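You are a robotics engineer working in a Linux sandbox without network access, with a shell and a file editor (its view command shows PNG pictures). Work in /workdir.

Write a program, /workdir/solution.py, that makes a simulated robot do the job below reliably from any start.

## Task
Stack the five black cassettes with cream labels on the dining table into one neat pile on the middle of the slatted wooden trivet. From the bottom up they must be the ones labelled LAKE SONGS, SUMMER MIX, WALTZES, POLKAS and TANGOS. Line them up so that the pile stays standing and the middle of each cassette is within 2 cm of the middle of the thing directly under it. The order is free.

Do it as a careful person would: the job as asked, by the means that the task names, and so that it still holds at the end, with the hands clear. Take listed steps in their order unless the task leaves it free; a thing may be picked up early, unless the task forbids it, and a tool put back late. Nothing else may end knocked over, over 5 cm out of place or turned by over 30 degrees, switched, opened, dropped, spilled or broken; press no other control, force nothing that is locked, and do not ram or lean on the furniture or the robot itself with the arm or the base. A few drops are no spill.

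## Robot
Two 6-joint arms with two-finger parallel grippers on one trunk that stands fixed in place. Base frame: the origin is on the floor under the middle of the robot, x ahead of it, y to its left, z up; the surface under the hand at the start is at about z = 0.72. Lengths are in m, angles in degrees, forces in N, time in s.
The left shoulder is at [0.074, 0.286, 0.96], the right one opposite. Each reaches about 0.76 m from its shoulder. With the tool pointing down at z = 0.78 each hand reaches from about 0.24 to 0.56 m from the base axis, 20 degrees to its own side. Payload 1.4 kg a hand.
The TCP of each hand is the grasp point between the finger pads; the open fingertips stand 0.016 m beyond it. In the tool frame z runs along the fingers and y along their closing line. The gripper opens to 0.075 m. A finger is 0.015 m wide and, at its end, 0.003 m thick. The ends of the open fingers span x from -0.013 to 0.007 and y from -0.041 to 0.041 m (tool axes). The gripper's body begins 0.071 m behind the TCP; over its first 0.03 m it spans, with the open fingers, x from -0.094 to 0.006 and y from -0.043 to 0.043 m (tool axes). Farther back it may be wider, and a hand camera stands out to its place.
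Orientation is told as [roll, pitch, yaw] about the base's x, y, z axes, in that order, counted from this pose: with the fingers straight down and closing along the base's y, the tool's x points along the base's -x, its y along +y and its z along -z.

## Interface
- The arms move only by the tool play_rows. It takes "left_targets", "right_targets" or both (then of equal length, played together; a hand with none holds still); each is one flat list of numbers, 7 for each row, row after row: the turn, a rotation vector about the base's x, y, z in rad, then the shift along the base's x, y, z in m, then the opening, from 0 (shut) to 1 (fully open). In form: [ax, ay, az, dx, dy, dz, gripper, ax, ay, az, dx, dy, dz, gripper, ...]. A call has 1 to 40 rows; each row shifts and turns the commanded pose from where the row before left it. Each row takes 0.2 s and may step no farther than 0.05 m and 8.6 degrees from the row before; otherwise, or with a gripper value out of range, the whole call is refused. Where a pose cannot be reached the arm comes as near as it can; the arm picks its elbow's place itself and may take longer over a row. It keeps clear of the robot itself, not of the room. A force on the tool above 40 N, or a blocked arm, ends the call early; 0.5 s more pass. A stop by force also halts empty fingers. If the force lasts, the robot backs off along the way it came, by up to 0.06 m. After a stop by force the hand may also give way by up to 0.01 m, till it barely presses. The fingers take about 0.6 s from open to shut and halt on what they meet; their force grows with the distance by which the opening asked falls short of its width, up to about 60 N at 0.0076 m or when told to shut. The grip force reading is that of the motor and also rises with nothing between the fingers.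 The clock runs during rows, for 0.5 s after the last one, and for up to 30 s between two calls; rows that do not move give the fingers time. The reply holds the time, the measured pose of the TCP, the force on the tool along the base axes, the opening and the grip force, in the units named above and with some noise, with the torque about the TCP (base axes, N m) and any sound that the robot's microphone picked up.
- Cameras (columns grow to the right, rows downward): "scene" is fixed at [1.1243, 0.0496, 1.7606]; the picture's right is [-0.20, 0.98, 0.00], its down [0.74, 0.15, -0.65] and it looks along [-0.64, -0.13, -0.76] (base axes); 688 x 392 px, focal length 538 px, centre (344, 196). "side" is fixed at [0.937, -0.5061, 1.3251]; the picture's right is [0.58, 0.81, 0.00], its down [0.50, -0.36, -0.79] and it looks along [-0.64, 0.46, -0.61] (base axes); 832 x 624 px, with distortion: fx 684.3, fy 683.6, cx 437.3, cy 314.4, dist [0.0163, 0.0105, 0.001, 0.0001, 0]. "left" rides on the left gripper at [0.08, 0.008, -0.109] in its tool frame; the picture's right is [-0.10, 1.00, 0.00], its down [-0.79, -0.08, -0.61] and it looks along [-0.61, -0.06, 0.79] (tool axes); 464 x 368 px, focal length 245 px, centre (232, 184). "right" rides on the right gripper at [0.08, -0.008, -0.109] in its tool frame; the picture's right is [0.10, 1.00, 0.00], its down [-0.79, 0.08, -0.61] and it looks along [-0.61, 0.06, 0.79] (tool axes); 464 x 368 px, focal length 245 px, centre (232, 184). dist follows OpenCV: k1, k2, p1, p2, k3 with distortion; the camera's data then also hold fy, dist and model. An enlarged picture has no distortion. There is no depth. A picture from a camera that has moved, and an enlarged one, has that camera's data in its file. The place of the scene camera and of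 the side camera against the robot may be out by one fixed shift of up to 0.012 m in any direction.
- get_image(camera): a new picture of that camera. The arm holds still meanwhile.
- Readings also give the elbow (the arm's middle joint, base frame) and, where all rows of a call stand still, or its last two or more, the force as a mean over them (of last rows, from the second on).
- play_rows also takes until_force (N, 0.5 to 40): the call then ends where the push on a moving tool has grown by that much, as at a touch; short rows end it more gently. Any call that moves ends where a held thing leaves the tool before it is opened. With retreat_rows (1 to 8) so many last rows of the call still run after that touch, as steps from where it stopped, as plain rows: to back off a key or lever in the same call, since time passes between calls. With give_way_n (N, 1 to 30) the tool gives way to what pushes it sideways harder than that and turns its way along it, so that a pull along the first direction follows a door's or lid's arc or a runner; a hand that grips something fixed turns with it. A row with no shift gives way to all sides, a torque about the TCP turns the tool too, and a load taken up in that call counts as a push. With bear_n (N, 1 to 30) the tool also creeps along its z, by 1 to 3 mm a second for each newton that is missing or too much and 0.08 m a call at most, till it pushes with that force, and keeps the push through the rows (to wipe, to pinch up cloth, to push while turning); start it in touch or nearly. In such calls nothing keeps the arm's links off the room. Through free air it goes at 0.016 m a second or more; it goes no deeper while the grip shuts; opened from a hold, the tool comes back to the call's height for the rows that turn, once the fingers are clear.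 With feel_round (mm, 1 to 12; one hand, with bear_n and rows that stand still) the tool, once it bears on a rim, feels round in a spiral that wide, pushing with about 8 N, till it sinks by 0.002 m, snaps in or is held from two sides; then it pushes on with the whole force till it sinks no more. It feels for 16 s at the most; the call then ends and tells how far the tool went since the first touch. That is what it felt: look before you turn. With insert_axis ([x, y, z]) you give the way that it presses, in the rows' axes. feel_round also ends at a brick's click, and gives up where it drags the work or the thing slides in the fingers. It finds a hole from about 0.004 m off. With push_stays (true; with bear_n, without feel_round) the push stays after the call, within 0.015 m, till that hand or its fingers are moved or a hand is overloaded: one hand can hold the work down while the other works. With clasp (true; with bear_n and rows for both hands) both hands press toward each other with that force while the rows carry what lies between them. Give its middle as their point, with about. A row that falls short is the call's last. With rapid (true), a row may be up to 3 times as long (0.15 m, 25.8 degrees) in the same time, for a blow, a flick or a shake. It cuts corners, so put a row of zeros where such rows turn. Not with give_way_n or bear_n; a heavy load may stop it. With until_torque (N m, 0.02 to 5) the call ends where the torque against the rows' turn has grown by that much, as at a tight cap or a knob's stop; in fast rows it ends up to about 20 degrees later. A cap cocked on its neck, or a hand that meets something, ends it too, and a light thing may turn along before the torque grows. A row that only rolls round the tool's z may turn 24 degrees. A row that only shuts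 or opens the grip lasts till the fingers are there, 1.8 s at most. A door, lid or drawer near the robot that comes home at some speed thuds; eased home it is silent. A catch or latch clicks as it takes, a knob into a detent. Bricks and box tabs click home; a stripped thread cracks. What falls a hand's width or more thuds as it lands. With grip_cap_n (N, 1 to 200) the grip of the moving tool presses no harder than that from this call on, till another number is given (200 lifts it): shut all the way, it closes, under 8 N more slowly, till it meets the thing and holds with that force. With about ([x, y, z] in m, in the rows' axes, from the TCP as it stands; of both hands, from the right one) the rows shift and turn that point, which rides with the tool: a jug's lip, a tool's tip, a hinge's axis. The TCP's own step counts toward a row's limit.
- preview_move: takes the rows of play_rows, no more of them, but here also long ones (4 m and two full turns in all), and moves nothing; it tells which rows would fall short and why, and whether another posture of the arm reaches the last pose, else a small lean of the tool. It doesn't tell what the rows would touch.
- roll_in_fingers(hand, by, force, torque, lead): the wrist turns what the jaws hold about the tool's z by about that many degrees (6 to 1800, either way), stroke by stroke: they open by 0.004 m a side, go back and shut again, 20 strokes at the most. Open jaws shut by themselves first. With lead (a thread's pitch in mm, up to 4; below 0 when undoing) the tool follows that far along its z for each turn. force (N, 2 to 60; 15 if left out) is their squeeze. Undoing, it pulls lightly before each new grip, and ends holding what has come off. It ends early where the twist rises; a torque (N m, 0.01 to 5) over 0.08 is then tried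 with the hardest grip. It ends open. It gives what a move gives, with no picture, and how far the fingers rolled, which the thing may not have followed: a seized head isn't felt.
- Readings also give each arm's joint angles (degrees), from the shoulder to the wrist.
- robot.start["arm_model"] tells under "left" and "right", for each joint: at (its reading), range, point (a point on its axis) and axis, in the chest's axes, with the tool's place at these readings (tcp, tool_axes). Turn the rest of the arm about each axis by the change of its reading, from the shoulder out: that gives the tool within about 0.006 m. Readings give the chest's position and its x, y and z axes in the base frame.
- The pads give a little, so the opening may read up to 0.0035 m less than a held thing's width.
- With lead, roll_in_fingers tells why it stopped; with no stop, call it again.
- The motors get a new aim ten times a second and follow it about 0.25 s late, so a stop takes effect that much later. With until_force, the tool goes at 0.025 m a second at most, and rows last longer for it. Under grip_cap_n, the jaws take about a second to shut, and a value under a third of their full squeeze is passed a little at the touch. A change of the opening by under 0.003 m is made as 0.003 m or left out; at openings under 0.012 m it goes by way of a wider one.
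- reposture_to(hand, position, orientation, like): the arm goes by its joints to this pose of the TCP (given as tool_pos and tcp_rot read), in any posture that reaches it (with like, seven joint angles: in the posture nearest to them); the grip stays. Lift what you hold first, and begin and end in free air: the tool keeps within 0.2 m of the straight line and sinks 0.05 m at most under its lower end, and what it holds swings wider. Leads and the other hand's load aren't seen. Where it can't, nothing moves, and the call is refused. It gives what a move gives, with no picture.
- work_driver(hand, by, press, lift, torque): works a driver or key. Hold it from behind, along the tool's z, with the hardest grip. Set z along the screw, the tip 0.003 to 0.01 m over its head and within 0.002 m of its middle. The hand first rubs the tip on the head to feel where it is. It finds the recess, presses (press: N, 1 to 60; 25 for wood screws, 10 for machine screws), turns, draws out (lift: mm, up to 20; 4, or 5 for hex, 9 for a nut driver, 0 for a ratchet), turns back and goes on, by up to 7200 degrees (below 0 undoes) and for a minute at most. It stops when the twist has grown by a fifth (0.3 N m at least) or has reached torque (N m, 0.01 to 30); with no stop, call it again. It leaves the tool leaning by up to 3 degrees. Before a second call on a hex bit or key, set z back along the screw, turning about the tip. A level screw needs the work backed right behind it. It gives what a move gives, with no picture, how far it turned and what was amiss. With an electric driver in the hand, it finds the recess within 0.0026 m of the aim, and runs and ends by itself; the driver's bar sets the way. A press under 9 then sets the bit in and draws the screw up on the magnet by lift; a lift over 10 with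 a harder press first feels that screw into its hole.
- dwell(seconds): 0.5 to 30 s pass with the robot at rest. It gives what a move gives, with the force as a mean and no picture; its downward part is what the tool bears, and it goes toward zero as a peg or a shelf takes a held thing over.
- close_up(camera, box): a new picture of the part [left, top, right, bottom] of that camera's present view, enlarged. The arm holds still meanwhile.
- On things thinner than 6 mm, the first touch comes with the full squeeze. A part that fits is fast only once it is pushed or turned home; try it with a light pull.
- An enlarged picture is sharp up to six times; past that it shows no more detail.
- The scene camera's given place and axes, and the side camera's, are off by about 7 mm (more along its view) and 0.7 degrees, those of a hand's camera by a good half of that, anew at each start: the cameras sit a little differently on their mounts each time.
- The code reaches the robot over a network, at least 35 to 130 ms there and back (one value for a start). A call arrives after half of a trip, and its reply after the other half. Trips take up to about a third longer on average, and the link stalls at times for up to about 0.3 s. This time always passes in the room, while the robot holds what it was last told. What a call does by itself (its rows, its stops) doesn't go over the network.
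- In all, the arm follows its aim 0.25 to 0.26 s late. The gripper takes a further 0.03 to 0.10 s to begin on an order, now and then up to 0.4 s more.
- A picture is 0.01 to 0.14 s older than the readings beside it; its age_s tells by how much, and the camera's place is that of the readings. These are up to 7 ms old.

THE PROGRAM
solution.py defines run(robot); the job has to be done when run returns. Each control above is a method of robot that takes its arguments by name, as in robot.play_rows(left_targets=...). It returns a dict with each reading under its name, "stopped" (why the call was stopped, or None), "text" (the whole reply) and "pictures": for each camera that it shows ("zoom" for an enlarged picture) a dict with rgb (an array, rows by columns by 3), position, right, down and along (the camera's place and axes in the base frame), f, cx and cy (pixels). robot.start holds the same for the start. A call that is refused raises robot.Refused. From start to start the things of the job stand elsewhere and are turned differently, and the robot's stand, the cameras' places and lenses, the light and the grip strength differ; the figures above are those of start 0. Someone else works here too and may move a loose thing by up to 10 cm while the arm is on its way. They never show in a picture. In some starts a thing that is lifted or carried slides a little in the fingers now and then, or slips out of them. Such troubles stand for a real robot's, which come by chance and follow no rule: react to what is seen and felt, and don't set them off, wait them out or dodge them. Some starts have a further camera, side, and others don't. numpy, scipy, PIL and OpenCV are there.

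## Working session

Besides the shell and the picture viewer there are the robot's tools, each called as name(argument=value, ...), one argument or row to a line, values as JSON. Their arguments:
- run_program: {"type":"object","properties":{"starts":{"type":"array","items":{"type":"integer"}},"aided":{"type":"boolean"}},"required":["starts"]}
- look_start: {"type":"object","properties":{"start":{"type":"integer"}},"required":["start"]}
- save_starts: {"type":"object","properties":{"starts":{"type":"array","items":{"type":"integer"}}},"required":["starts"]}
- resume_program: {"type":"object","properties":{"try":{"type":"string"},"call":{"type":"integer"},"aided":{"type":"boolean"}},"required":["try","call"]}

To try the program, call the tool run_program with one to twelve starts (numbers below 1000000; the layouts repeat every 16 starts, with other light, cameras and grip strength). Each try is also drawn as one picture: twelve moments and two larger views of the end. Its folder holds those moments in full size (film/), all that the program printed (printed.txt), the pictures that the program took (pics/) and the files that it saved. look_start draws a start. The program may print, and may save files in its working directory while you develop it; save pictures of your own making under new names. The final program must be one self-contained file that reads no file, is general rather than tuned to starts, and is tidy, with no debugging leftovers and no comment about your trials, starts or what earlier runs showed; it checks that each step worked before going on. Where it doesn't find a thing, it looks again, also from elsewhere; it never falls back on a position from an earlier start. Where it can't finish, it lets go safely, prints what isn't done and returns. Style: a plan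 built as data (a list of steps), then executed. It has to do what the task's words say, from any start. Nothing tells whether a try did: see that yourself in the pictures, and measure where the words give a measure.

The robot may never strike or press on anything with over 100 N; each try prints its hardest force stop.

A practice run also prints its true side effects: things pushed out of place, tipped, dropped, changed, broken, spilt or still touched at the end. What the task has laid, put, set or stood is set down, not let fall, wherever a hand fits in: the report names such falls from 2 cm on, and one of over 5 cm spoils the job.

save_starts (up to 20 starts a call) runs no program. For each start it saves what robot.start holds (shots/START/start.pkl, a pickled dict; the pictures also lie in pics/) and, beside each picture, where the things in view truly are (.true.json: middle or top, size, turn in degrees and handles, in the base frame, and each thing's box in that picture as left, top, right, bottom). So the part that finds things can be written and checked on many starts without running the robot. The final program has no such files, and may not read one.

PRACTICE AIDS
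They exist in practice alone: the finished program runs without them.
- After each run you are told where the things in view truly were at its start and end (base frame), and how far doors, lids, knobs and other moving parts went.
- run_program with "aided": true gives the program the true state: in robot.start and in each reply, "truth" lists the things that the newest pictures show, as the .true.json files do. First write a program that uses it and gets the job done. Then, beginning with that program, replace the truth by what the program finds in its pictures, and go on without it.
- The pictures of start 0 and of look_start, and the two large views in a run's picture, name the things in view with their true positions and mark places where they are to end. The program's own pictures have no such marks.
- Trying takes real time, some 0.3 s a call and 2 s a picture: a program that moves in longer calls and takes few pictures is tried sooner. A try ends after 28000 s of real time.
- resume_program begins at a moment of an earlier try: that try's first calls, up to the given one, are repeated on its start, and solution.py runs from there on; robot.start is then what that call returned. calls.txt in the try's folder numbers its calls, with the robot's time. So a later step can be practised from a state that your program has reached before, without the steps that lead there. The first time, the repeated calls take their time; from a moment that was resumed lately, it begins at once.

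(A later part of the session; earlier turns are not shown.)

```bash
cd /workdir && sed -n 1,520p solution.py | cut -c1-160
```

```text
"""Stack five labelled cassettes on the middle of a slatted trivet.

The fixed cameras find the trivet and the cassettes and read their titles. A hand camera
guides each grip and measures how the cassette sits in the fingers; what it sees also
calibrates its arm. The job is a list of steps, which is drawn up anew after any setback.
Lengths are in metres, angles in radians, poses are 4 x 4 matrices.
"""
import contextlib
import itertools
from collections import deque, namedtuple
from operator import attrgetter

import cv2
import numpy as np
from scipy.optimize import least_squares
from scipy.spatial.transform import Rotation

ORDER = ["LAKE SONGS", "SUMMER MIX", "WALTZES", "POLKAS", "TANGOS"]
TABLE_Z = 0.72
WORK_MIDDLE, WORK_SPAN = (0.5, 0.0), 0.56

# A thing's frame lies in the middle of its top face; a cassette's x runs along its title.
CASSETTE = np.array([0.100, 0.064, 0.011])
LABEL_HALF, LABEL_Y = (0.0445, 0.02225), 0.004
WINDOW_HALF, WINDOW_Y, WINDOW_ROUND = (0.02845, 0.00855), -0.00265, 0.0042
HUB_X, HUB_RADIUS = 0.020, 0.0059
TITLE_Y = 0.017
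TRIVET = np.array([0.164, 0.120, 0.008])
SLAT_PITCH, SLAT_GAP, SLAT_DEPTH = 0.0142, 0.0064, 0.0025
ROD_Y, ROD_WIDTH = 0.040, 0.005

# The titles as they stand on the labels, one character for each square millimetre.
LETTERING = {
    "LAKE SONGS": """
        ................................................................................
        .........#......##....##...#....#........##.....##.....#...#.....##......#......
        .......####...#####.#####..#..#####....#####..######.###.####..#####...#####....
        ......##..##.##..#.##..#..##.##...#...##...#..#...##.#.##..##..#...##.##...#....
        ......#...#.##...#..#.##..#..##...#....#...#.##....#...##..##.##...#..##...#....
        ......#.....#...##....####....###......###...##....#...#...#..##.......###......
        ......#.....#...##....####...##..........###.##....#..##...#..##..###....###....
        ......#.....#...##....##.#..##........#...##.##...##..##...#..##...##.#...##....
        ....#####..###.###.#..#..##.###...##..#...##.##..##...##...#.####..####...##....
        ....##..###.###..######...#########...#####...####....##...###..#####.#####.....
        ..................................................................##............
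        .................................................................###............
        .................................................................#.#............
        .................................................................##.............
        .................................................................#..............
        ................................................................................
    """,
    "SUMMER MIX": """
        ................................................................................
        ................................................................................
        ................................................................................
        ................................................................................
        ....####..##...#..#..##.###.##..##.##....###...####.....##.##..##..######...#...
        ...##..###.#...#.####.##########.#####..#..##.##..##...##########...#.#.##.#....
        ...##..##..#..##..##..##.##..##..##.##..#...###.#.##.....##.##..#...#....###....
        ....##....##..##..##..##.##..##..#..##..###..#.##.#......#..##..#..##....##.....
        .....###..##..#...##..#..#...##..#..#..##....#.###.......#..##.##..##...###.....
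        ...#...#..#..##...#...#..#...#..##..#..#.....#.#.##.....##..#..##..##..####.....
        ...#..##..#########..##..#####..##..#.###..#####..#.#...##..#..##.###.##..###...
        ....###....#...#..#.......#..#.......#..####..##...#....#...#...#####.#....#....
        ................................................................................
        ................................................................................
        ................................................................................
        ................................................................................
    """,
    "WALTZES": """
        ................................................................................
        ................................................................................
        ....##.....#....##.......#####.....###.....########.######......###......###....
        ....##....##...####....#######...#######.###################..#######..#######..
        ....##....##...#.##...###........##...####...##...##.....##..##....##.##....##..
        ....##....##...#.##..##....##...##....###...###...#.....##...##....##.##....##..
        ...###....##...#.##.###....##...##....####..##....##...###...##....#..###....#..
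        ...###...###...####.##....###...##..........##.........##.....####.....###......
        ...##....###....######....##....##..........##........##.....####.......####....
        ...###...###....##.###....##....##..........##.......###....##............###...
        ....##..####...##..###....##....##..........##.......##....###.......##.....##..
        ....##..#.##...##...##...###..####......#..###....#####....###.......##.....##..
        ....#####..#####....#####################..###...#######################..###...
        .....###...####......####..######.######...##....####.######.########.######....
        ................................................................................
        ................................................................................
    """,
    "POLKAS": """
        ................................................................................
        ................................................................................
        ............######.....#####......#####..######...##....#######..######.........
        ...........##...###..###...##....###..####...##...##...###......##...###........
        ..........##..#..##..##....###...##...####..###..##...##....##..##....##........
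        ..........#..##..##.##......##..###...####..##...##..##....##...##....#.........
        .........##..##..##.##......##..##..........##.###...##....##...####............
        .........##..##.###.##......##..##.........#####.....##....##.....####..........
        .........########...##.....###..##..........#####...###....##.......###.........
        .........##.###.....##.....##...##..........##.##...###...###..##....##.........
        .........##.##......###...###.#####.....#..###..##..###...###..##....##.........
        .........##.##.......#######..###############...#######################.........
        .........#####........####....###..####..###.....###..###...###.#####...........
        ..........####..................................................................
        ................................................................................
        ................................................................................
    """,
    "TANGOS": """
        ................................................................................
        ....................#####....##.......#.....##......##......#...................
        ..................#################.####..#####....#####..#####.................
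        .................#...#...##...#...##..##..#...##..#...##.##...#.................
        .................#..##...#...##...##..##.##...#..##....#..#...#.................
        ....................##..##...##...#...#..##......##....#..###...................
        ....................##..##...#...##...#..#...###.##....#....###.................
        ....................#...##..##...##...#..##...##.##...##.#...##.................
        ....................#...##..##..###...#.####..#####..##..#...##.................
        ....................#....###.###.##...###.######..####....####..................
        .............................................##.................................
        ............................................###.................................
        ............................................###.................................
        ............................................##..................................
        ............................................#...................................
        ................................................................................
    """,
}


class Setback(Exception):
    """A step did not work out; the job looks again and plans anew."""


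# ---------------------------------------------------------------------------- geometry

X, Y, Z = np.eye(3)
DEGREE = np.pi / 180
inverse = np.linalg.inv
norm = np.linalg.norm


def pose(turn=(0, 0, 0), shift=(0, 0, 0)):
    """The pose, or array of poses, with these rotation vectors and shifts."""
    turn, shift = np.broadcast_arrays(np.asarray(turn, float), np.asarray(shift, float))
    result = np.tile(np.eye(4), turn.shape[:-1] + (1, 1))
    rotations = Rotation.from_rotvec(turn.reshape(-1, 3).copy()).as_matrix()
    result[..., :3, :3] = rotations.reshape(turn.shape[:-1] + (3, 3))
    result[..., :3, 3] = shift
    return result


def turned(axis, angle):
    return pose(turn=np.multiply.outer(angle, axis))


def shifted(shift):
    return pose(shift=shift)


def raised(frame, height):
    return shifted(height * Z) @ frame


def place_of(frame):
    return frame[..., :3, 3]


def turn_of(frame):
    turns = Rotation.from_matrix(frame[..., :3, :3].reshape(-1, 3, 3)).as_rotvec()
    return turns.reshape(frame.shape[:-2] + (3,))


def yaw_of(frame):
    return np.arctan2(frame[1, 0], frame[0, 0])


def tilt_of(frame):
    return np.arccos(np.clip(frame[2, 2], -1, 1))


def lying(x, y, z, yaw):
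    return pose(yaw * Z, (x, y, z))


def apply(frame, points):
    return points @ np.swapaxes(frame[..., :3, :3], -1, -2) + frame[..., None, :3, 3]


def difference(start, end):
    """The turn and the shift from one pose to another, in the outer axes."""
    return np.concatenate([turn_of(end @ inverse(start)), place_of(end) - place_of(start)], -1)


def distance(a, b):
    return norm(place_of(a) - place_of(b))


def level_distance(a, b):
    return norm((place_of(a) - place_of(b))[:2])


def yaw_between(a, b):
    """The smallest turn from a to b for things that look alike from both ends."""
    return (yaw_of(b) - yaw_of(a) + np.pi / 2) % np.pi - np.pi / 2


def line(start, end, step):
    """Poses along the straight way from start to end, without the start."""
    turn, shift = np.split(difference(start, end), 2)
    count = int(max(norm(shift), 0.2 * norm(turn)) / step) + 1
    share = np.linspace(0, 1, count + 1)[1:, None]
    poses = pose(share * turn) @ start
    poses[:, :3, 3] = place_of(start) + share * shift
    return poses


def grid(xs, ys):
    x, y = np.meshgrid(xs, ys)
    return np.stack([x, y, 0 * x], -1)


# ------------------------------------------------------------------------------ vision

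def blurred(image, sigma):
    return cv2.GaussianBlur(image, (0, 0), sigma)


def detail(image, sigma):
    return image - blurred(image, sigma)


def picture_pose(picture):
    axes = np.column_stack([picture["right"], picture["down"], picture["along"]])
    return pose(Rotation.from_matrix(axes).as_rotvec(), picture["position"])


class View:
    """A picture and the pose of its camera."""

    def __init__(self, picture, camera_pose):
        self.pose = camera_pose
        self.rgb = np.asarray(picture["rgb"], np.float32)
        self.cream = blurred(2 * self.rgb[..., 0] - self.rgb[..., 2], 0.7)  # bluish glare stays dark
        self.size = np.array(self.cream.shape[::-1])
        self.focal = picture["f"]
        self.centre = np.array([picture["cx"], picture["cy"]]) - 0.5

    def project(self, frame, points):
        seen = apply(inverse(self.pose) @ frame, points)
        return self.centre + self.focal * seen[..., :2] / np.maximum(seen[..., 2:], 1e-3)

    def flatten(self, image, frame, half, step):
        """The image as it lies on the frame's plane, 2 * half + 1 cells wide and high."""
        lens = np.array([[self.focal, 0, self.centre[0]], [0, self.focal, self.centre[1]], Z])
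        cells = np.array([[step, 0, -half[0] * step], [0, step, -half[1] * step], Z])
        warp = lens @ (inverse(self.pose) @ frame)[:3, [0, 1, 3]] @ cells
        return cv2.warpPerspective(image, warp, tuple(int(2 * n + 1) for n in half),
                                   flags=cv2.INTER_LINEAR | cv2.WARP_INVERSE_MAP,
                                   borderMode=cv2.BORDER_REPLICATE)


class Pattern:
    """The light and dark parts of a flat face, to be sought in pictures."""

    def __init__(self, shade, half, step, wooden=False):
        self.step, self.wooden = step, wooden
        self.half = np.round(np.array(half) / step).astype(int)
        fine = grid(*[np.arange(-3 * n - 1, 3 * n + 2) * step / 3 for n in self.half])
        image = cv2.resize(shade(fine).astype(np.float32), tuple(2 * self.half + 1),
                           interpolation=cv2.INTER_AREA)
        image = detail(blurred(image, 0.9), 0.006 / step)
        self.image = (image - image.mean()) / (image.std() * image.size)

    def search(self, view, frames, span, count=1):
        """Matches (score, pose) within span of each frame and in its plane, the best first."""
        source, grain = view.cream, 4
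        if self.wooden:
            source, grain = np.log(blurred(view.rgb[..., 0], 0.7) + 20), 0.03
        reach, (across, along) = int(span / self.step), self.half
        matches = []
        for frame in frames:
            flat = view.flatten(source, frame, self.half + reach, self.step)
            flat = detail(flat, 0.006 / self.step)
            energy = cv2.boxFilter(flat * flat, -1, self.image.shape[::-1])
            scores = cv2.matchTemplate(flat, self.image, cv2.TM_CCORR)
            scores /= np.sqrt(energy[along:-along, across:-across] + grain ** 2)
            for _ in range(count):
                _, score, _, cell = cv2.minMaxLoc(scores)
                shift = np.append(np.array(cell) - reach, 0) * self.step
                matches.append((score, frame @ shifted(shift)))
                cv2.circle(scores, cell, int(0.04 / self.step), -1, -1)
        return sorted(matches, key=lambda match: -match[0])


def label_shade(points):
    x, y = np.abs(points[..., 0]), points[..., 1]
    label = (x < LABEL_HALF[0]) & (np.abs(y - LABEL_Y) < LABEL_HALF[1])
    beyond = np.stack([x, np.abs(y - WINDOW_Y)], -1) - WINDOW_HALF + WINDOW_ROUND
    window = norm(np.maximum(beyond, 0), axis=-1) < WINDOW_ROUND
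    return label & ~window | (np.hypot(x - HUB_X, y - WINDOW_Y) < HUB_RADIUS)


def trivet_shade(points):
    x, y = np.abs(points[..., 0]), np.abs(points[..., 1])
    gap = np.abs((x + SLAT_PITCH / 2) % SLAT_PITCH - SLAT_PITCH / 2) < SLAT_GAP / 2
    inside = (x < TRIVET[0] / 2 - 0.004) & (y < TRIVET[1] / 2)
    return ~(gap & inside & (np.abs(y - ROD_Y) > ROD_WIDTH / 2))


def label_outline():
    """Points on the label's edges, and at each the direction from light to dark."""
    points, normals = [], []
    for half, y, corner, sign in ((LABEL_HALF, LABEL_Y, 0.003, 1),
                                  (WINDOW_HALF, WINDOW_Y, WINDOW_ROUND, -1)):
        for (out, along), (depth, length) in (((X, Y), half), ((Y, X), half[::-1])):
            spots = np.linspace(corner - length, length - corner, int(length / 0.001))
            for side, spot in itertools.product((-1, 1), spots):
                points.append(y * Y + side * depth * out + spot * along)
                normals.append(side * sign * out)
    for side, angle in itertools.product((-1, 1), np.arange(16) * np.pi / 8):
        normals.append(np.cos(angle) * X + np.sin(angle) * Y)
        points.append(side * HUB_X * X + WINDOW_Y * Y + HUB_RADIUS * normals[-1])
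    return np.array(points), np.array(normals)


LABEL_COARSE = Pattern(label_shade, (0.048, 0.030), 0.002)
LABEL_FINE = Pattern(label_shade, (0.049, 0.030), 0.001)
TRIVET_COARSE = Pattern(trivet_shade, (0.100, 0.076), 0.002, wooden=True)
TRIVET_FINE = Pattern(trivet_shade, (0.105, 0.080), 0.001, wooden=True)
LABEL_OUTLINE = label_outline()
TITLES = {title: blurred(np.float32([[cell == "." for cell in row] for row in art.split()]), 0.7)
          for title, art in LETTERING.items()}


def seek_edges(view, frame, reach):
    """The steepest fall of brightness within reach pixels of each point of the label's outline."""
    points, normals = LABEL_OUTLINE
    pixels = view.project(frame, points)
    along = view.project(frame, points + 1e-4 * np.cross(Z, normals)) - pixels
    across = along[:, ::-1] * (1, -1) / (norm(along, axis=1, keepdims=True) + 1e-12)
    outward = view.project(frame, points + 1e-4 * normals) - pixels
    across *= np.sign((outward * across).sum(1, keepdims=True))
    steps = np.arange(-reach - 1.5, reach + 1.6, 0.5)
    spots = np.float32(pixels[:, None] + steps[:, None] * across[:, None])
    profile = cv2.remap(view.cream, spots, None, cv2.INTER_LINEAR, borderMode=cv2.BORDER_REPLICATE)
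    fall, steps = profile[:, :-4] - profile[:, 4:], steps[2:-2]
    best = 1 + np.argmax((fall * (1 - 0.4 * (steps / reach) ** 2))[:, 1:-1], axis=1)
    before, peak, after = (fall[np.arange(len(best)), best + k] for k in (-1, 0, 1))
    fraction = (before - after) / 2 / np.minimum(before - 2 * peak + after, -1e-6)
    offsets = steps[best] + 0.5 * np.clip(fraction, -1, 1)
    inside = ((pixels > 2) & (pixels < view.size - 3)).all(1)
    clear = inside & (peak > max(6, 0.3 * np.percentile(peak, 80)))
    return pixels + offsets[:, None] * across, across, clear, inside


def fit_label(view, guess):
    """Fit a label's pose to the picture; also gives the share of its edges that were found."""
    points, frame, glow = LABEL_OUTLINE[0], guess, 0.0
    prior = np.repeat([0.3, 0.05, 0.5], (3, 3, 1)) ** -2
    millimetre = 0.001 * view.focal / distance(view.pose, guess)
    for reach in np.maximum(1.5, millimetre * np.array([3, 2, 1.2, 0])):
        edges, across, clear, inside = seek_edges(view, frame, reach)
        for attempt in range(3):
            local = inverse(view.pose) @ frame
            seen = apply(local, points)
            error = ((edges - view.project(frame, points)) * across).sum(1) - glow
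            slope = np.column_stack([across, -(across * seen[:, :2]).sum(1) / seen[:, 2]])
            slope = slope * view.focal / seen[:, 2:] @ local[:3, :3]
            slopes = np.column_stack([np.cross(points, slope), slope, np.ones(len(slope))])
            tolerance = max(0.4, reach / 3 / (attempt + 1))
            weight = 10 * clear / (1 + (error / tolerance) ** 2) ** 2
            back = np.append(difference(np.eye(4), inverse(frame) @ guess), -glow)
            change = np.linalg.solve(slopes.T @ (slopes * weight[:, None]) + np.diag(prior),
                                     slopes.T @ (weight * error) + prior * back)
            frame, glow = frame @ pose(change[:3], change[3:6]), glow + change[6]
    return frame, np.mean(clear & (np.abs(error) < 1)) / max(inside.mean(), 0.7)


def read_title(view, frame):
    """The title on the label with this pose, or None where it can't be told."""
    strip = view.flatten(view.rgb.min(2), frame @ shifted(TITLE_Y * Y), (123, 26), 0.001 / 3)
    strip = blurred(strip[::-1], 2.0)
    scores = {title: max(cv2.matchTemplate(strip[row::3, column::3], art, cv2.TM_CCOEFF_NORMED).max()
                         for row in range(3) for column in range(3))
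              for title, art in TITLES.items()}
    best, second = sorted(scores, key=scores.get, reverse=True)[:2]
    return best if scores[best] > max(0.63, scores[second] + 0.2) else None


Sighting = namedtuple("Sighting", "pose title share")


def merit(sighting):
    return sighting.share + bool(sighting.title) if sighting else 0


def find_label(view, guess, span, title=None):
    """The label within span of the guess, unless it bears another title than the given one."""
    frames = [guess @ pose(yaw * DEGREE * Z, rise * Z)
              for yaw in (0, -6, 6) for rise in (0, -0.3 * span, 0.3 * span)]
    starts = [frame for _, frame in LABEL_FINE.search(view, frames, span, count=2)[:5]]
    best = None
    for start in starts + [guess]:
        frame, share = fit_label(view, start)
        if share < 0.5:
            continue
        read = read_title(view, frame)
        doubtful = share < 0.75 and distance(frame, guess) > 0.004
        if read is None and (doubtful or LABEL_FINE.search(view, [frame], 0)[0][0] < 0.55):
            continue
        if title in (read, None) or read is None:
            best = max(best, Sighting(frame, read, share), key=merit)
        if merit(best) > 1.85:
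            break
    return best


def match_silhouette(mask, corners, half=30, reach=40):
    """Where in the mask the first corner lies, going by the shape around it, and the misfit."""
    near = np.round(corners[0]).astype(int)
    shape = np.zeros((2 * half + 1, 2 * half + 1), np.uint8)
    cv2.fillPoly(shape, [np.int32(16 * (corners - near + half))], 255, cv2.LINE_AA, shift=4)
    patch = cv2.getRectSubPix(mask, (2 * (half + reach) + 1,) * 2, near.astype(float))
    misfits = cv2.matchTemplate(patch, blurred(np.float32(shape / 255), 1), cv2.TM_SQDIFF)
    misfit, _, cell, _ = cv2.minMaxLoc(misfits)
    return corners[0] + cell - reach, misfit / shape.size


def distinct(matches, least, count):
    """The poses of the best matches that lie well apart."""
    kept = []
    for score, frame in matches:
        if score > least and all(distance(frame, other) > 0.04 for other in kept):
            kept.append(frame)
    return kept[:count]


def laid_flat(frame, eye, height):
    """The level pose at this height that lies on the same line of sight."""
    ray = place_of(frame) - eye
    return lying(*(eye + ray * (height - eye[2]) / ray[2]), yaw_of(frame))


class Camera:
    """One of the robot's cameras, with a correction of its given pose."""

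    def __init__(self, robot, name):
        self.robot, self.name = robot, name
        picture = robot.start["pictures"][name]
        self.first = View(picture, picture_pose(picture))
        self.correction = np.eye(4)

    def pose(self):
        return self.correction @ self.first.pose

    def look(self):
        return View(self.robot.get_image(camera=self.name)["pictures"][self.name], self.pose())

    def zoom(self, frame, half):
        """An enlarged view of the box with these half sizes, or None if it is out of sight."""
        corners = np.array(list(itertools.product((-1, 1), repeat=3))) * half
        pixels = self.first.project(self.first.pose @ inverse(self.pose()) @ frame, corners)
        size = self.first.size
        low, high = np.clip([pixels.min(0), pixels.max(0)], 0, size)
        if (high - low).min() < 8:
            return None
        extent = size * max(((high - low) / size).max(), 1 / 6)
        corner = np.clip((low + high - extent) / 2, 0, size - extent)
        box = np.clip([corner, corner + extent], 0, size).round(1).ravel().tolist()
        return View(self.robot.close_up(camera=self.name, box=box)["pictures"]["zoom"], self.pose())

    def sight(self, guess, span, title=None):
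        """Take a close look at the cassette that is expected at this pose."""
        view = self.zoom(guess, CASSETTE / 2 + span * np.array([1, 1, 0.3]))
        return view and find_label(view, guess, span, title)

    def scan(self, pile=None):
        """All the cassettes in sight that lie flat, or lean against this pile, by their titles."""
        view, yaws = self.look(), turned(Z, np.arange(0, 360, 10) * DEGREE)
        flat = lying(*WORK_MIDDLE, TABLE_Z + CASSETTE[2], 0) @ yaws
        guesses = distinct(LABEL_COARSE.search(view, flat, WORK_SPAN, count=5), 0.35, 8)
        if pile is not None:
            leaning = [pile @ bearing @ pose(tilt * DEGREE * Y, (0.075, 0, 0.025)) @ yaw
                       for bearing in yaws[::3] for tilt in (22, 38, 54) for yaw in yaws]
            guesses += distinct(LABEL_COARSE.search(view, leaning, 0.03), 0.35, 3)
        sightings = [self.sight(guess, 0.02) for guess in guesses]
        return {seen.title: seen.pose for seen in sorted(sightings, key=merit) if merit(seen) > 1}

    def match_trivet(self, guess):
        """How well the slats match at the guess, and the score and pose of the best match near it."""
        view = self.zoom(guess, TRIVET / 2 + (0.04, 0.04, 0))
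        if view is None:
            return 0, 0, guess
        slats = raised(guess, -SLAT_DEPTH)
        there, _ = TRIVET_FINE.search(view, [slats], 0.003)[0]
        best, found = TRIVET_FINE.search(view, slats @ turned(Z, np.arange(-4, 5) * DEGREE), 0.03)[0]
        return there, best, raised(found, SLAT_DEPTH)

    def sees_trivet(self, known):
        """Whether the trivet still has this pose; most of it may be covered."""
        there, best, _ = self.match_trivet(known)
        return there > max(0.15, 0.65 * best)

    def scan_for_trivet(self, least):
        frames = [lying(*WORK_MIDDLE, TABLE_Z + TRIVET[2], yaw * DEGREE) for yaw in range(0, 180, 3)]
        for guess in distinct(TRIVET_COARSE.search(self.look(), frames, WORK_SPAN), 0.2, 3):
            _, score, found = self.match_trivet(guess)
            if score > least:
                return found
        return None

    def align(self, known):
        """Level the camera on the cassettes it sees and match it to those already known."""
        sightings, eye = self.scan(), place_of(self.first.pose)
        doubt = np.repeat([0.5 * DEGREE, 0.002], 3)

        def correction(scaled):
            return shifted(eye) @ pose(DEGREE * scaled[:3], 0.015 * scaled[3:]) @ shifted(-eye)

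        def errors(scaled):
            terms, fix = [scaled], correction(scaled)
            for title, seen in sightings.items():
                flat = laid_flat(fix @ seen, eye + 0.015 * scaled[3:], TABLE_Z + CASSETTE[2])
```

```bash
cd /workdir && sed -n 520,1000p solution.py
```

```text
                flat = laid_flat(fix @ seen, eye + 0.015 * scaled[3:], TABLE_Z + CASSETTE[2])
                terms.append(difference(fix @ seen, flat) / doubt)
                if title in known:
                    terms.append(2 * difference(flat, known[title]) / doubt)
            return np.concatenate(terms)

        self.correction = correction(least_squares(errors, np.zeros(6), loss="soft_l1", f_scale=2).x)
        return {title: laid_flat(self.correction @ seen, place_of(self.pose()), TABLE_Z + CASSETTE[2])
                for title, seen in sightings.items()}


# -------------------------------------------------------------------------------- arms

FINGERS_DOWN = turned(Y, np.pi)
# The joints' working range, short of their stops and of a stretched elbow, and the give beyond it.
JOINT_LIMITS = np.array([[-120, -60, 44, -82, -82, -112], [120, 110, 160, 82, 82, 112]]) * DEGREE
JOINT_GIVE = 5 * DEGREE
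JOINT_STEP = np.array([5, 5, 6, 6, 8, 8]) * DEGREE
JOINT_FRICTION = np.array([0.2, 0.25, 0.35, 0.25, 0.33, 0.3]) * DEGREE
SHOULDER_FRICTION_PER_METRE = 1.1 * DEGREE
# How far the joints' readings, the arm's foot and the tool may be from the truth.
CALIBRATION_DOUBT = np.concatenate([np.array([1, 1, 1.2, 2.5, 1.3, 1.7]) * DEGREE,
                                    (0.02, 0.02, 0.012), (0.002, 0.002, 0.002)])
TRUNK_FRONT = 0.18
OPEN_WIDTH = 0.075
GRIP_FORCE = 25
# The corners of an open finger's end in the tool's frame, the tip first.
FINGER_OUTLINE = 0.001 * np.array([
    (5, 39, 16), (5, 40.4, 14.5), (5, 44.1, -5.5), (-22, 37.5, -1), (-15, 37.5, 7.7),
    (-9.4, 37.5, 14), (-6.5, 37.5, 16.2), (-4, 37.5, 16.8), (4, 37.5, 16.2)])


def tool_body(opening=1.0):
    """Spheres (x, y, z, radius) that outline the fingers, the gripper and its camera."""
    upper = 0.001 * np.array([(4, 46, -25), (4, 50, -50), (-40, 44, -25), (-65, 44, -50)])
    finger = np.vstack([FINGER_OUTLINE, FINGER_OUTLINE[3:] + 0.003 * Y, upper])
    finger = np.column_stack([finger - (1 - opening) * OPEN_WIDTH / 2 * Y, np.zeros(len(finger))])
    rest = [(x, y, -0.085, 0.015) for x in (-0.08, -0.045, -0.01) for y in (-0.04, 0, 0.04)]
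    rest += [(0.045, 0, -0.11, 0.015), (0.08, 0, -0.109, 0.018), (-0.044, 0, -0.166, 0.05)]
    return np.vstack([finger, finger * (1, -1, 1, 1), rest])


OPEN_TOOL = tool_body()


def trunk_room(tools):
    """How far the gripper at these poses stays before the zone in which the robot guards its trunk."""
    return (apply(tools, OPEN_TOOL[:, :3])[..., 0] - OPEN_TOOL[:, 3]).min(-1) - TRUNK_FRONT


class Chain:
    """An arm's kinematics: heading, shoulder, elbow, and the wrist's pitch, yaw and roll."""

    def __init__(self, model, chest):
        points, axes = np.array(model["point"]) + chest, np.array(model["axis"])
        upper, fore = points[3] - points[1], points[4] - points[3]
        wrist = points[5] + axes[5] * ((points[6] - points[5]) @ axes[5])
        self.foot = np.append(points[0, :2], points[1, 2])
        self.lengths = [norm(link) for link in (points[1] - self.foot, upper, fore, wrist - points[4])]
        self.wrist = np.array(model["tool_axes"]) @ (wrist - model["tcp"] - chest)
        self.crook = model["at"][3] * DEGREE - np.arccos(upper @ fore / norm(upper) / norm(fore))

    def tool(self, joints):
        heading, shoulder, elbow, wrist, yaw, roll = np.moveaxis(joints, -1, 0)
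        offset, upper, fore, hand = self.lengths
        return (shifted(self.foot) @ turned(Z, heading) @ shifted(offset * X)
                @ turned(Y, shoulder) @ shifted(upper * Z)
                @ turned(Y, elbow - self.crook) @ shifted(fore * Z)
                @ turned(Y, wrist + self.crook) @ shifted(hand * Z)
                @ turned(X, -yaw) @ turned(Z, roll) @ shifted(-self.wrist))

    def joints(self, tool):
        """The joint angles for this pose; beyond the arm's reach the elbow is straight."""
        offset, upper, fore, hand = self.lengths
        x, y, z = np.moveaxis(place_of(tool @ shifted(self.wrist)) - self.foot, -1, 0)
        heading = np.arctan2(y, x)
        local = turned(Z, -heading) @ tool
        yaw = np.arcsin(np.clip(local[..., 1, 2], -1, 1))
        pitch = np.arctan2(local[..., 0, 2], -local[..., 2, 2])
        roll = np.arctan2(local[..., 1, 0], local[..., 1, 1])
        out, up = np.hypot(x, y) - offset - hand * np.sin(pitch), z + hand * np.cos(pitch)
        bend = np.arccos(np.clip((out**2 + up**2 - upper**2 - fore**2) / (2 * upper * fore), -1, 1))
        shoulder = np.arctan2(out, up) - np.arctan2(fore * np.sin(bend), upper + fore * np.cos(bend))
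        elbow = bend + self.crook
        return np.stack([heading, shoulder, elbow, np.pi - pitch - shoulder - elbow, yaw, roll], -1)


class HandCamera(Camera):
    """A camera that rides on an arm's gripper."""

    def __init__(self, arm):
        super().__init__(arm.robot, arm.side)
        self.arm = arm
        self.mount = inverse(arm.read_pose) @ self.first.pose

    def pose(self):
        return self.arm.pose() @ self.correction @ self.mount

    def find_fingers(self):
        """Correct the camera's place on the gripper from where it sees the open fingertips."""
        views = []
        for opening in (0, 1):
            self.arm.set_fingers(opening)
            views.append(self.zoom(self.arm.pose() @ shifted(0.01 * Z), (0.01, 0.058, 0.01)))
        before, view = views
        exposure = np.median(view.rgb / (before.rgb + 1), axis=(0, 1))
        moved = np.clip(norm(blurred(view.rgb - exposure * before.rgb, 1), axis=2) / 20 - 0.5, 0, 1)
        tool, fingers = self.arm.pose(), [FINGER_OUTLINE * (1, side, 1) for side in (-1, 1)]
        matches = [match_silhouette(moved, view.project(tool, finger)) for finger in fingers]
        tips, misfits = zip(*matches)

        def correction(values):
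            return shifted(values[:3]) @ self.mount @ turned(Z, values[3]) @ inverse(self.mount)

        def errors(values):
            expected = view.project(tool @ inverse(correction(values)), np.array(fingers)[:, 0])
            return (expected - tips).ravel()

        values = least_squares(errors, np.zeros(4)).x
        if max(misfits) > 0.05 or norm(values[:3]) > 0.016 or abs(values[3]) > 2 * DEGREE:
            return False
        self.correction = correction(values) @ self.correction
        return True


class Arm:
    """One arm, steered in the table's frame through a model that learns from sightings."""

    def __init__(self, robot, side):
        self.robot, self.side = robot, side
        self.chain = Chain(robot.start["arm_model"][side], np.array(robot.start["chest position"]))
        self.calibration = 0 * CALIBRATION_DOUBT
        self.evidence = []
        self.trim = np.zeros(6)
        self.opening = 1.0
        self.note(robot.start)
        self.aim = self.read_pose
        self.camera = HandCamera(self)

    def note(self, reply):
        turn = Rotation.from_euler("xyz", reply[self.side + "_tcp_rot"], degrees=True)
        self.read_pose = pose(turn.as_rotvec(), reply[self.side + "_tool_pos"]) @ FINGERS_DOWN
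        self.joints = self.chain.joints(self.read_pose)
        self.readings = list(reply[self.side + "_joint angles"])
        self.width = reply[self.side + "_width"]

    def model(self, joints, calibration):
        offsets, foot, tool = np.split(calibration, (6, 9))
        return shifted(foot) @ self.chain.tool(joints + offsets) @ shifted(tool)

    def pose(self):
        return self.model(self.joints, self.calibration)

    def joints_for(self, target):
        offsets, foot, tool = np.split(self.calibration, (6, 9))
        return self.chain.joints(shifted(-foot) @ target @ shifted(-tool)) - offsets

    def leeways(self, tool):
        """How far each joint stays from its limits at this pose, both as read and truly."""
        joints = np.array([self.joints_for(tool), self.chain.joints(tool)])
        return np.minimum(joints - JOINT_LIMITS[0], JOINT_LIMITS[1] - joints).min(0)

    def leeway(self, tool):
        return self.leeways(tool).min(-1)

    def learn(self, in_hand, on_table):
        """Calibrate on a thing whose pose is known both against the tool and on the table."""
        self.evidence.append((self.joints, in_hand, on_table))
        joints, in_hand, on_table = map(np.array, zip(*self.evidence))
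        doubt = np.tile(np.repeat([0.4 * DEGREE, 0.002], 3), (len(joints), 1))
        doubt[-1, 3:] /= 3  # the arm's present posture matters most

        def errors(scaled):
            expected = self.model(joints, scaled * CALIBRATION_DOUBT) @ in_hand
            return np.append(difference(expected, on_table) / doubt, scaled)

        start = self.calibration / CALIBRATION_DOUBT
        self.calibration = least_squares(errors, start, loss="soft_l1", f_scale=2).x * CALIBRATION_DOUBT

    def rows(self, aims):
        """The argument that commands these poses, one for each row."""
        steps = difference(np.array([self.aim, *aims[:-1]]), np.array(aims))
        rows = np.column_stack([steps, np.full(len(steps), self.opening)])
        return {self.side + "_targets": rows.ravel().tolist()}

    def reaches(self, path):
        """Whether the robot would go to these tool poses without falling short."""
        text = self.robot.preview_move(**self.rows(self.aim_for(self.joints_for(path))))["text"]
        return "fall short" not in text

    def play(self, aims, **options):
        for first in range(0, len(aims), 40):
            part = aims[first:first + 40]
            reply = self.robot.play_rows(**self.rows(part), **options)
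            self.note(reply)
            self.aim = part[-1]
            if reply["stopped"]:
                self.aim = self.read_pose
                raise Setback(f"the {self.side} arm was stopped: {reply['stopped']}")

    def aim_for(self, joints):
        """The command for these joint angles; the robot would shift one that it can't reach."""
        low, high = JOINT_LIMITS
        return self.chain.tool(np.clip(joints + self.trim, low - JOINT_GIVE, high + JOINT_GIVE))

    def follow(self, path):
        """Move along these tool poses, leading each joint by its friction on the way."""
        friction = JOINT_FRICTION.copy()
        friction[1] += SHOULDER_FRICTION_PER_METRE * norm((place_of(path[-1]) - self.chain.foot)[:2])
        before, lead, aims = self.joints, 0, [self.aim]
        for after in self.joints_for(path):
            rows = int(np.abs((after - before) / JOINT_STEP).max()) + 1
            lead = np.clip(lead + 4 * (after - before), -friction, friction)
            for joints in np.linspace(before, after, rows + 1)[1:]:
                aims.extend(line(aims[-1], self.aim_for(joints + lead), 0.029))
            before = after
        self.play(aims[1:] + [aims[-1], self.aim_for(before)])
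        if self.miss(path[-1]) > 0.025:
            self.aim = self.read_pose
            raise Setback(f"the {self.side} arm did not get to its place")

    def move(self, target, step=0.008):
        self.follow(line(self.pose(), target, step))

    def settle(self, target, tolerance=0.0015):
        """Close in on a nearby pose; tells whether the tool got there."""
        for _ in range(5):
            self.move(target, 0.004)
            if self.miss(target) < tolerance:
                return True
            error = self.joints_for(target) - self.joints
            self.trim = np.clip(self.trim + 0.4 * error, -0.6 * DEGREE, 0.6 * DEGREE)
        return self.miss(target) < 2.5 * tolerance

    def relax(self):
        """Stop pressing: command the pose that the arm has."""
        self.play([*line(self.aim, self.aim_for(self.joints), 0.029)])

    def within_reach(self, path):
        """The path, shifted and leant where it nears the trunk or would strain the arm."""
        path = shifted(np.outer(-trunk_room(path).clip(max=0), X)) @ path
        for _ in range(50):
            folded = np.sign(self.joints_for(path)[:, 2] - np.pi / 2)
            steps = 0.002 * folded * (self.leeways(path)[:, 2] < 0)
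            outward = (place_of(path) - self.chain.foot) * (1, 1, 0)
            path = shifted(outward * (steps / norm(outward, axis=1))[:, None]) @ path
        return self.model(np.clip(self.joints_for(path), *JOINT_LIMITS), self.calibration)

    def reset_aim(self):
        """Put the robot's commanded pose where it is meant to be, as rows only add to it."""
        angles = Rotation.from_matrix((self.aim @ FINGERS_DOWN)[:3, :3]).as_euler("xyz", degrees=True)
        with contextlib.suppress(self.robot.Refused):
            self.note(self.robot.reposture_to(hand=self.side, position=place_of(self.aim).tolist(),
                                              orientation=angles.tolist(), like=self.readings))

    def miss(self, target):
        error = difference(self.pose(), target)
        return max(0.06 * norm(error[:3]), norm(error[3:]))

    def set_fingers(self, opening):
        self.opening = opening
        self.play([self.aim] * 4, grip_cap_n=GRIP_FORCE)

    def holds(self, width):
        return self.opening == 0 and abs(self.width - width) < 0.005


# ---------------------------------------------------------------------------- planning

def cassette_body(frame=np.eye(4)):
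    """Spheres of no size that outline the underside of a cassette with this pose."""
    points = grid(np.linspace(-0.5, 0.5, 11), np.linspace(-0.5, 0.5, 7)).reshape(-1, 3)
    return np.column_stack([apply(frame, (points - Z) * CASSETTE), np.zeros(len(points))])


def grip_pose(heading, lean, back, height=0.002):
    """The tool's pose in a cassette's frame.

    It leans toward the heading, with the fingertips so far before the cassette's middle and so
    high over its underside.
    """
    tool = turned(Y, -lean) @ FINGERS_DOWN
    ends = apply(tool, FINGER_OUTLINE)
    shift = (-back - ends[0, 0], 0, height - CASSETTE[2] - ends[:, 2].min())
    return turned(Z, heading) @ shifted(shift) @ tool


def all_grips():
    """The ways to hold a cassette by its long sides, and how awkward each is."""
    options = np.array(list(itertools.product(
        (0, np.pi), np.arange(-16, 49, 4) * DEGREE, (0, 0.012, 0.024, 0.035), (0.002, 0.0045))))
    _, lean, back, height = options.T
    costs = ((lean - 12 * DEGREE) / (30 * DEGREE)) ** 2 + (back / 0.035) ** 2 + 300 * height
    return np.array([grip_pose(*option) for option in options]), costs


GRIPS, GRIP_COSTS = all_grips()
CASSETTE_BODY = cassette_body()
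BOTH_WAYS = turned(Z, np.array([0, np.pi]))
TABLE_BOX = shifted(TABLE_Z * Z), np.array([10, 10, 0])
# The most that the tool may lean for the fingertips to take a thing along by friction.
PAD_LEAN = 38 * DEGREE
Step = namedtuple("Step", "action arguments", defaults=[()])
Grasp = namedtuple("Grasp", "arm grip opening")
Way = namedtuple("Way", "cost steps")
NO_WAY = Way(np.inf, [])
cost_of = attrgetter("cost")


def strain(arm, tools):
    """What it costs to work at these poses: much near the arm's limits, infinite well beyond them."""
    leeway = np.minimum(arm.leeway(tools), arm.leeway(raised(tools, 0.03)))
    intrusion = np.maximum(0.005 - trunk_room(tools), 0)
    costs = 3 * np.maximum(1 - leeway / (22 * DEGREE), 0) ** 2 + 6 * (leeway < 0) + 300 * intrusion
    return np.where((leeway > -JOINT_GIVE / 2) & (intrusion < 0.05), costs, np.inf)


def crowding(room):
    return np.where(room > 0.002, 3 * np.maximum(1 - room / 0.012, 0) ** 2, np.inf)


class Table:
    """What is known of the things on the table."""

    def __init__(self):
        self.trivet = None
        self.cassettes = {}
        self.stacked = 0
        self.front = None
        self.outline = np.empty((0, 2))

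    def boxes(self, without=None):
        boxes = [(frame, CASSETTE) for title, frame in self.cassettes.items() if title != without]
        return boxes + [(self.trivet, TRIVET)] * (self.trivet is not None)

    def gaps(self, frames, body, without):
        """For each box, how far each sphere of a body at these poses is beside it and over it."""
        centres, radii = apply(frames, body[:, :3]), body[:, 3]
        for frame, size in [TABLE_BOX] + self.boxes(without):
            local = apply(inverse(frame), centres)
            yield (np.abs(local[..., :2]) - size[:2] / 2).max(-1) - radii, local[..., 2] - radii

    def room(self, frames, body, without=None, sink=-0.0005):
        """How far a body at these poses stays beside all that it doesn't pass over."""
        return np.min([np.where(over < -sink, beside, 1).min(-1)
                       for beside, over in self.gaps(frames, body, without)], axis=0)

    def headroom(self, frames, body, without=None):
        """How much a body at these poses must be lifted to pass well over everything."""
        table, *things = self.gaps(frames, body, without)
        needs = [np.where(beside < 0.025, 0.015 - over, 0).max(-1) for beside, over in things]
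        return np.max([0.032 - table[1].min(-1)] + needs, axis=0).clip(0)

    def at_rest(self, seen, eye, title):
        """A sighted pose, brought down if it floats, and made exact if it lies flat on something."""
        ray = (place_of(seen) - eye) / norm(place_of(seen) - eye)
        while ray[2] < 0 and self.room(raised(seen, -0.005), CASSETTE_BODY, title) > 0:
            seen = shifted(0.003 * ray) @ seen
        tops = [TABLE_Z] + [frame[2, 3] for frame, size in self.boxes(title)
                            if (np.abs(place_of(inverse(frame) @ seen)) < size / 2)[:2].all()]
        height = CASSETTE[2] + min(tops, key=lambda top: abs(seen[2, 3] - CASSETTE[2] - top))
        flat = abs(seen[2, 3] - height) < 0.006 and tilt_of(seen) < 3 * DEGREE
        return laid_flat(seen, eye, height) if flat else seen

    def lying_on(self, frame, without=()):
        """The uppermost cassette that covers a part of a cassette's place, if any does."""
        covers = []
        for title, other in self.cassettes.items():
            local = apply(inverse(frame) @ other, CASSETTE_BODY[:, :3])
            inside = (np.abs(local[:, :2]) < CASSETTE[:2] / 2 - 0.002).all(1)
            if title not in without and (inside & (local[:, 2] > -0.005)).any():
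                covers.append((other[2, 3], title))
        return max(covers)[1] if covers else None

    def move_trivet(self, found):
        """Note the trivet's new pose; the pile on it goes along."""
        if self.stacked:
            found = lying(*place_of(found), yaw_of(self.trivet) + yaw_between(self.trivet, found))
            for title in ORDER[:self.stacked]:
                self.cassettes[title] = found @ inverse(self.trivet) @ self.cassettes[title]
        self.trivet = found

    def under(self, level):
        return self.cassettes[ORDER[level - 1]] if level else self.trivet

    def in_place(self, level):
        """Whether this level's cassette lies flat and square on the middle of the pile."""
        frame, below = self.cassettes[ORDER[level]], self.under(level)
        return (abs(frame[2, 3] - below[2, 3] - CASSETTE[2]) < 0.004 and tilt_of(frame) < 3 * DEGREE
                and level_distance(frame, below) < (0.008 if level else 0.014)
                and level_distance(frame, self.trivet) < 0.018
                and (level == 0 or abs(yaw_between(below, frame)) < 6 * DEGREE))

    def mark_outline(self):
        """Note the table top that may be used: among the things, and before them up to the nearest."""
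        corners = np.vstack([apply(frame, grid((-0.5, 0.5), (-0.5, 0.5)).reshape(-1, 3) * size)
                             for frame, size in self.boxes()])[:, :2]
        self.front = self.front or corners[:, 0].min()
        near = np.minimum(corners, (self.front, np.inf))
        self.outline = cv2.convexHull(np.float32(np.vstack([self.outline, corners, near])))[:, 0]

    def on_table(self, frame, margin):
        return cv2.pointPolygonTest(self.outline, tuple(frame[:2, 3]), True) > margin


class Planner:
    """Chooses the pile's heading, the grips, and the detours that make a grip possible."""

    def __init__(self, table, arms):
        self.table, self.arms = table, arms
        self.failed = []

    def tried(self, title, arm, tools):
        """What it costs to take up poses like those that have failed with this cassette."""
        return sum(2 * (norm(difference(tool, tools) * (1, 1, 1, 9, 9, 9), axis=-1) < 0.2)
                   for other, side, tool in self.failed if (other, side) == (title, arm.side))

    def work_costs(self, arm, tools, title, body=OPEN_TOOL):
        costs = strain(arm, tools)
        possible = costs < np.inf
        costs[possible] += crowding(self.table.room(tools[possible], body, title))
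        return costs

    def pick_costs(self, title, frame):
        """For each arm and each grip, the cost of taking a cassette from this pose."""
        return np.array([GRIP_COSTS + self.work_costs(arm, frame @ GRIPS, title)
                         + self.tried(title, arm, frame @ GRIPS) for arm in self.arms])

    def place_costs(self, title, goal):
        """For each arm and each grip, the cost of laying a cassette on the goal, either way round."""
        if goal is None:
            return 0
        tools = raised(goal, 0.002) @ BOTH_WAYS[:, None] @ GRIPS
        return np.array([self.work_costs(arm, tools, title).min(0) for arm in self.arms])

    def cheapest(self, costs):
        arm, grip = np.unravel_index(costs.argmin(), costs.shape)
        return Grasp(self.arms[arm], GRIPS[grip], 1.0), costs.min()

    def pile_goal(self, level):
        """The pose that this level's cassette is to have."""
        table, below = self.table, self.table.under(level)
        height = below[2, 3] + CASSETTE[2]
        if level:
            middle = (below + table.under(1))[:2, 3] / 2
            return lying(*middle, height, yaw_of(below))

        def cost(option):
            inward, goal = option
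            tools = np.array([raised(goal, rise) @ GRIPS for rise in (0, 4 * CASSETTE[2])])
            costs = [np.min(GRIP_COSTS + strain(arm, tools).max(0)) for arm in self.arms]
            return 2 * min(costs) + min(max(costs), 7) + (inward / 0.005) ** 2

        x, y = table.trivet[:2, 3]
        options = [(inward, lying(x - inward, y, height, yaw * DEGREE))
                   for inward in (0, 0.004, 0.008, 0.011) for yaw in range(-90, 90, 5)]
        return min(options, key=cost)[1]

    def free_spots(self, title, near):
        """Bare places with room all round and away from the cassette that is due, the nearest first."""
        table, offsets = self.table, np.arange(-WORK_SPAN, WORK_SPAN, 0.03)
        due = ORDER[min(table.stacked, len(ORDER) - 1)]
        places = [lying(*place[:2], TABLE_Z + CASSETTE[2], 0)
                  for place in grid(offsets, offsets).reshape(-1, 3) + (*WORK_MIDDLE, 0)]
        places = [place for place in places if table.on_table(place, 0.04)
                  and (title == due or level_distance(place, table.cassettes[due]) > 0.2)]
        places.sort(key=lambda place: level_distance(place, near))
        headings = turned(Z, np.arange(4) * np.pi / 4)
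        spots = (np.reshape(places, (-1, 1, 4, 4)) @ headings).reshape(-1, 4, 4)
        return spots[table.room(raised(spots, 0.002), CASSETTE_BODY, title) > 0.018]

    def direct(self, title, goal):
        """Take the cassette and lay it on the goal."""
        frame = self.table.cassettes[title]
        grasp, cost = self.cheapest(self.pick_costs(title, frame) + self.place_costs(title, goal))
        return Way(cost, [Step("take", (title, grasp)), Step("put", (goal,))])

    def relay(self, title, goal):
        """Lay the cassette on a free spot, from where it can be taken to the goal, if there is one."""
        frame, best = self.table.cassettes[title], NO_WAY
        picks, places = self.pick_costs(title, frame), self.place_costs(title, goal)
```

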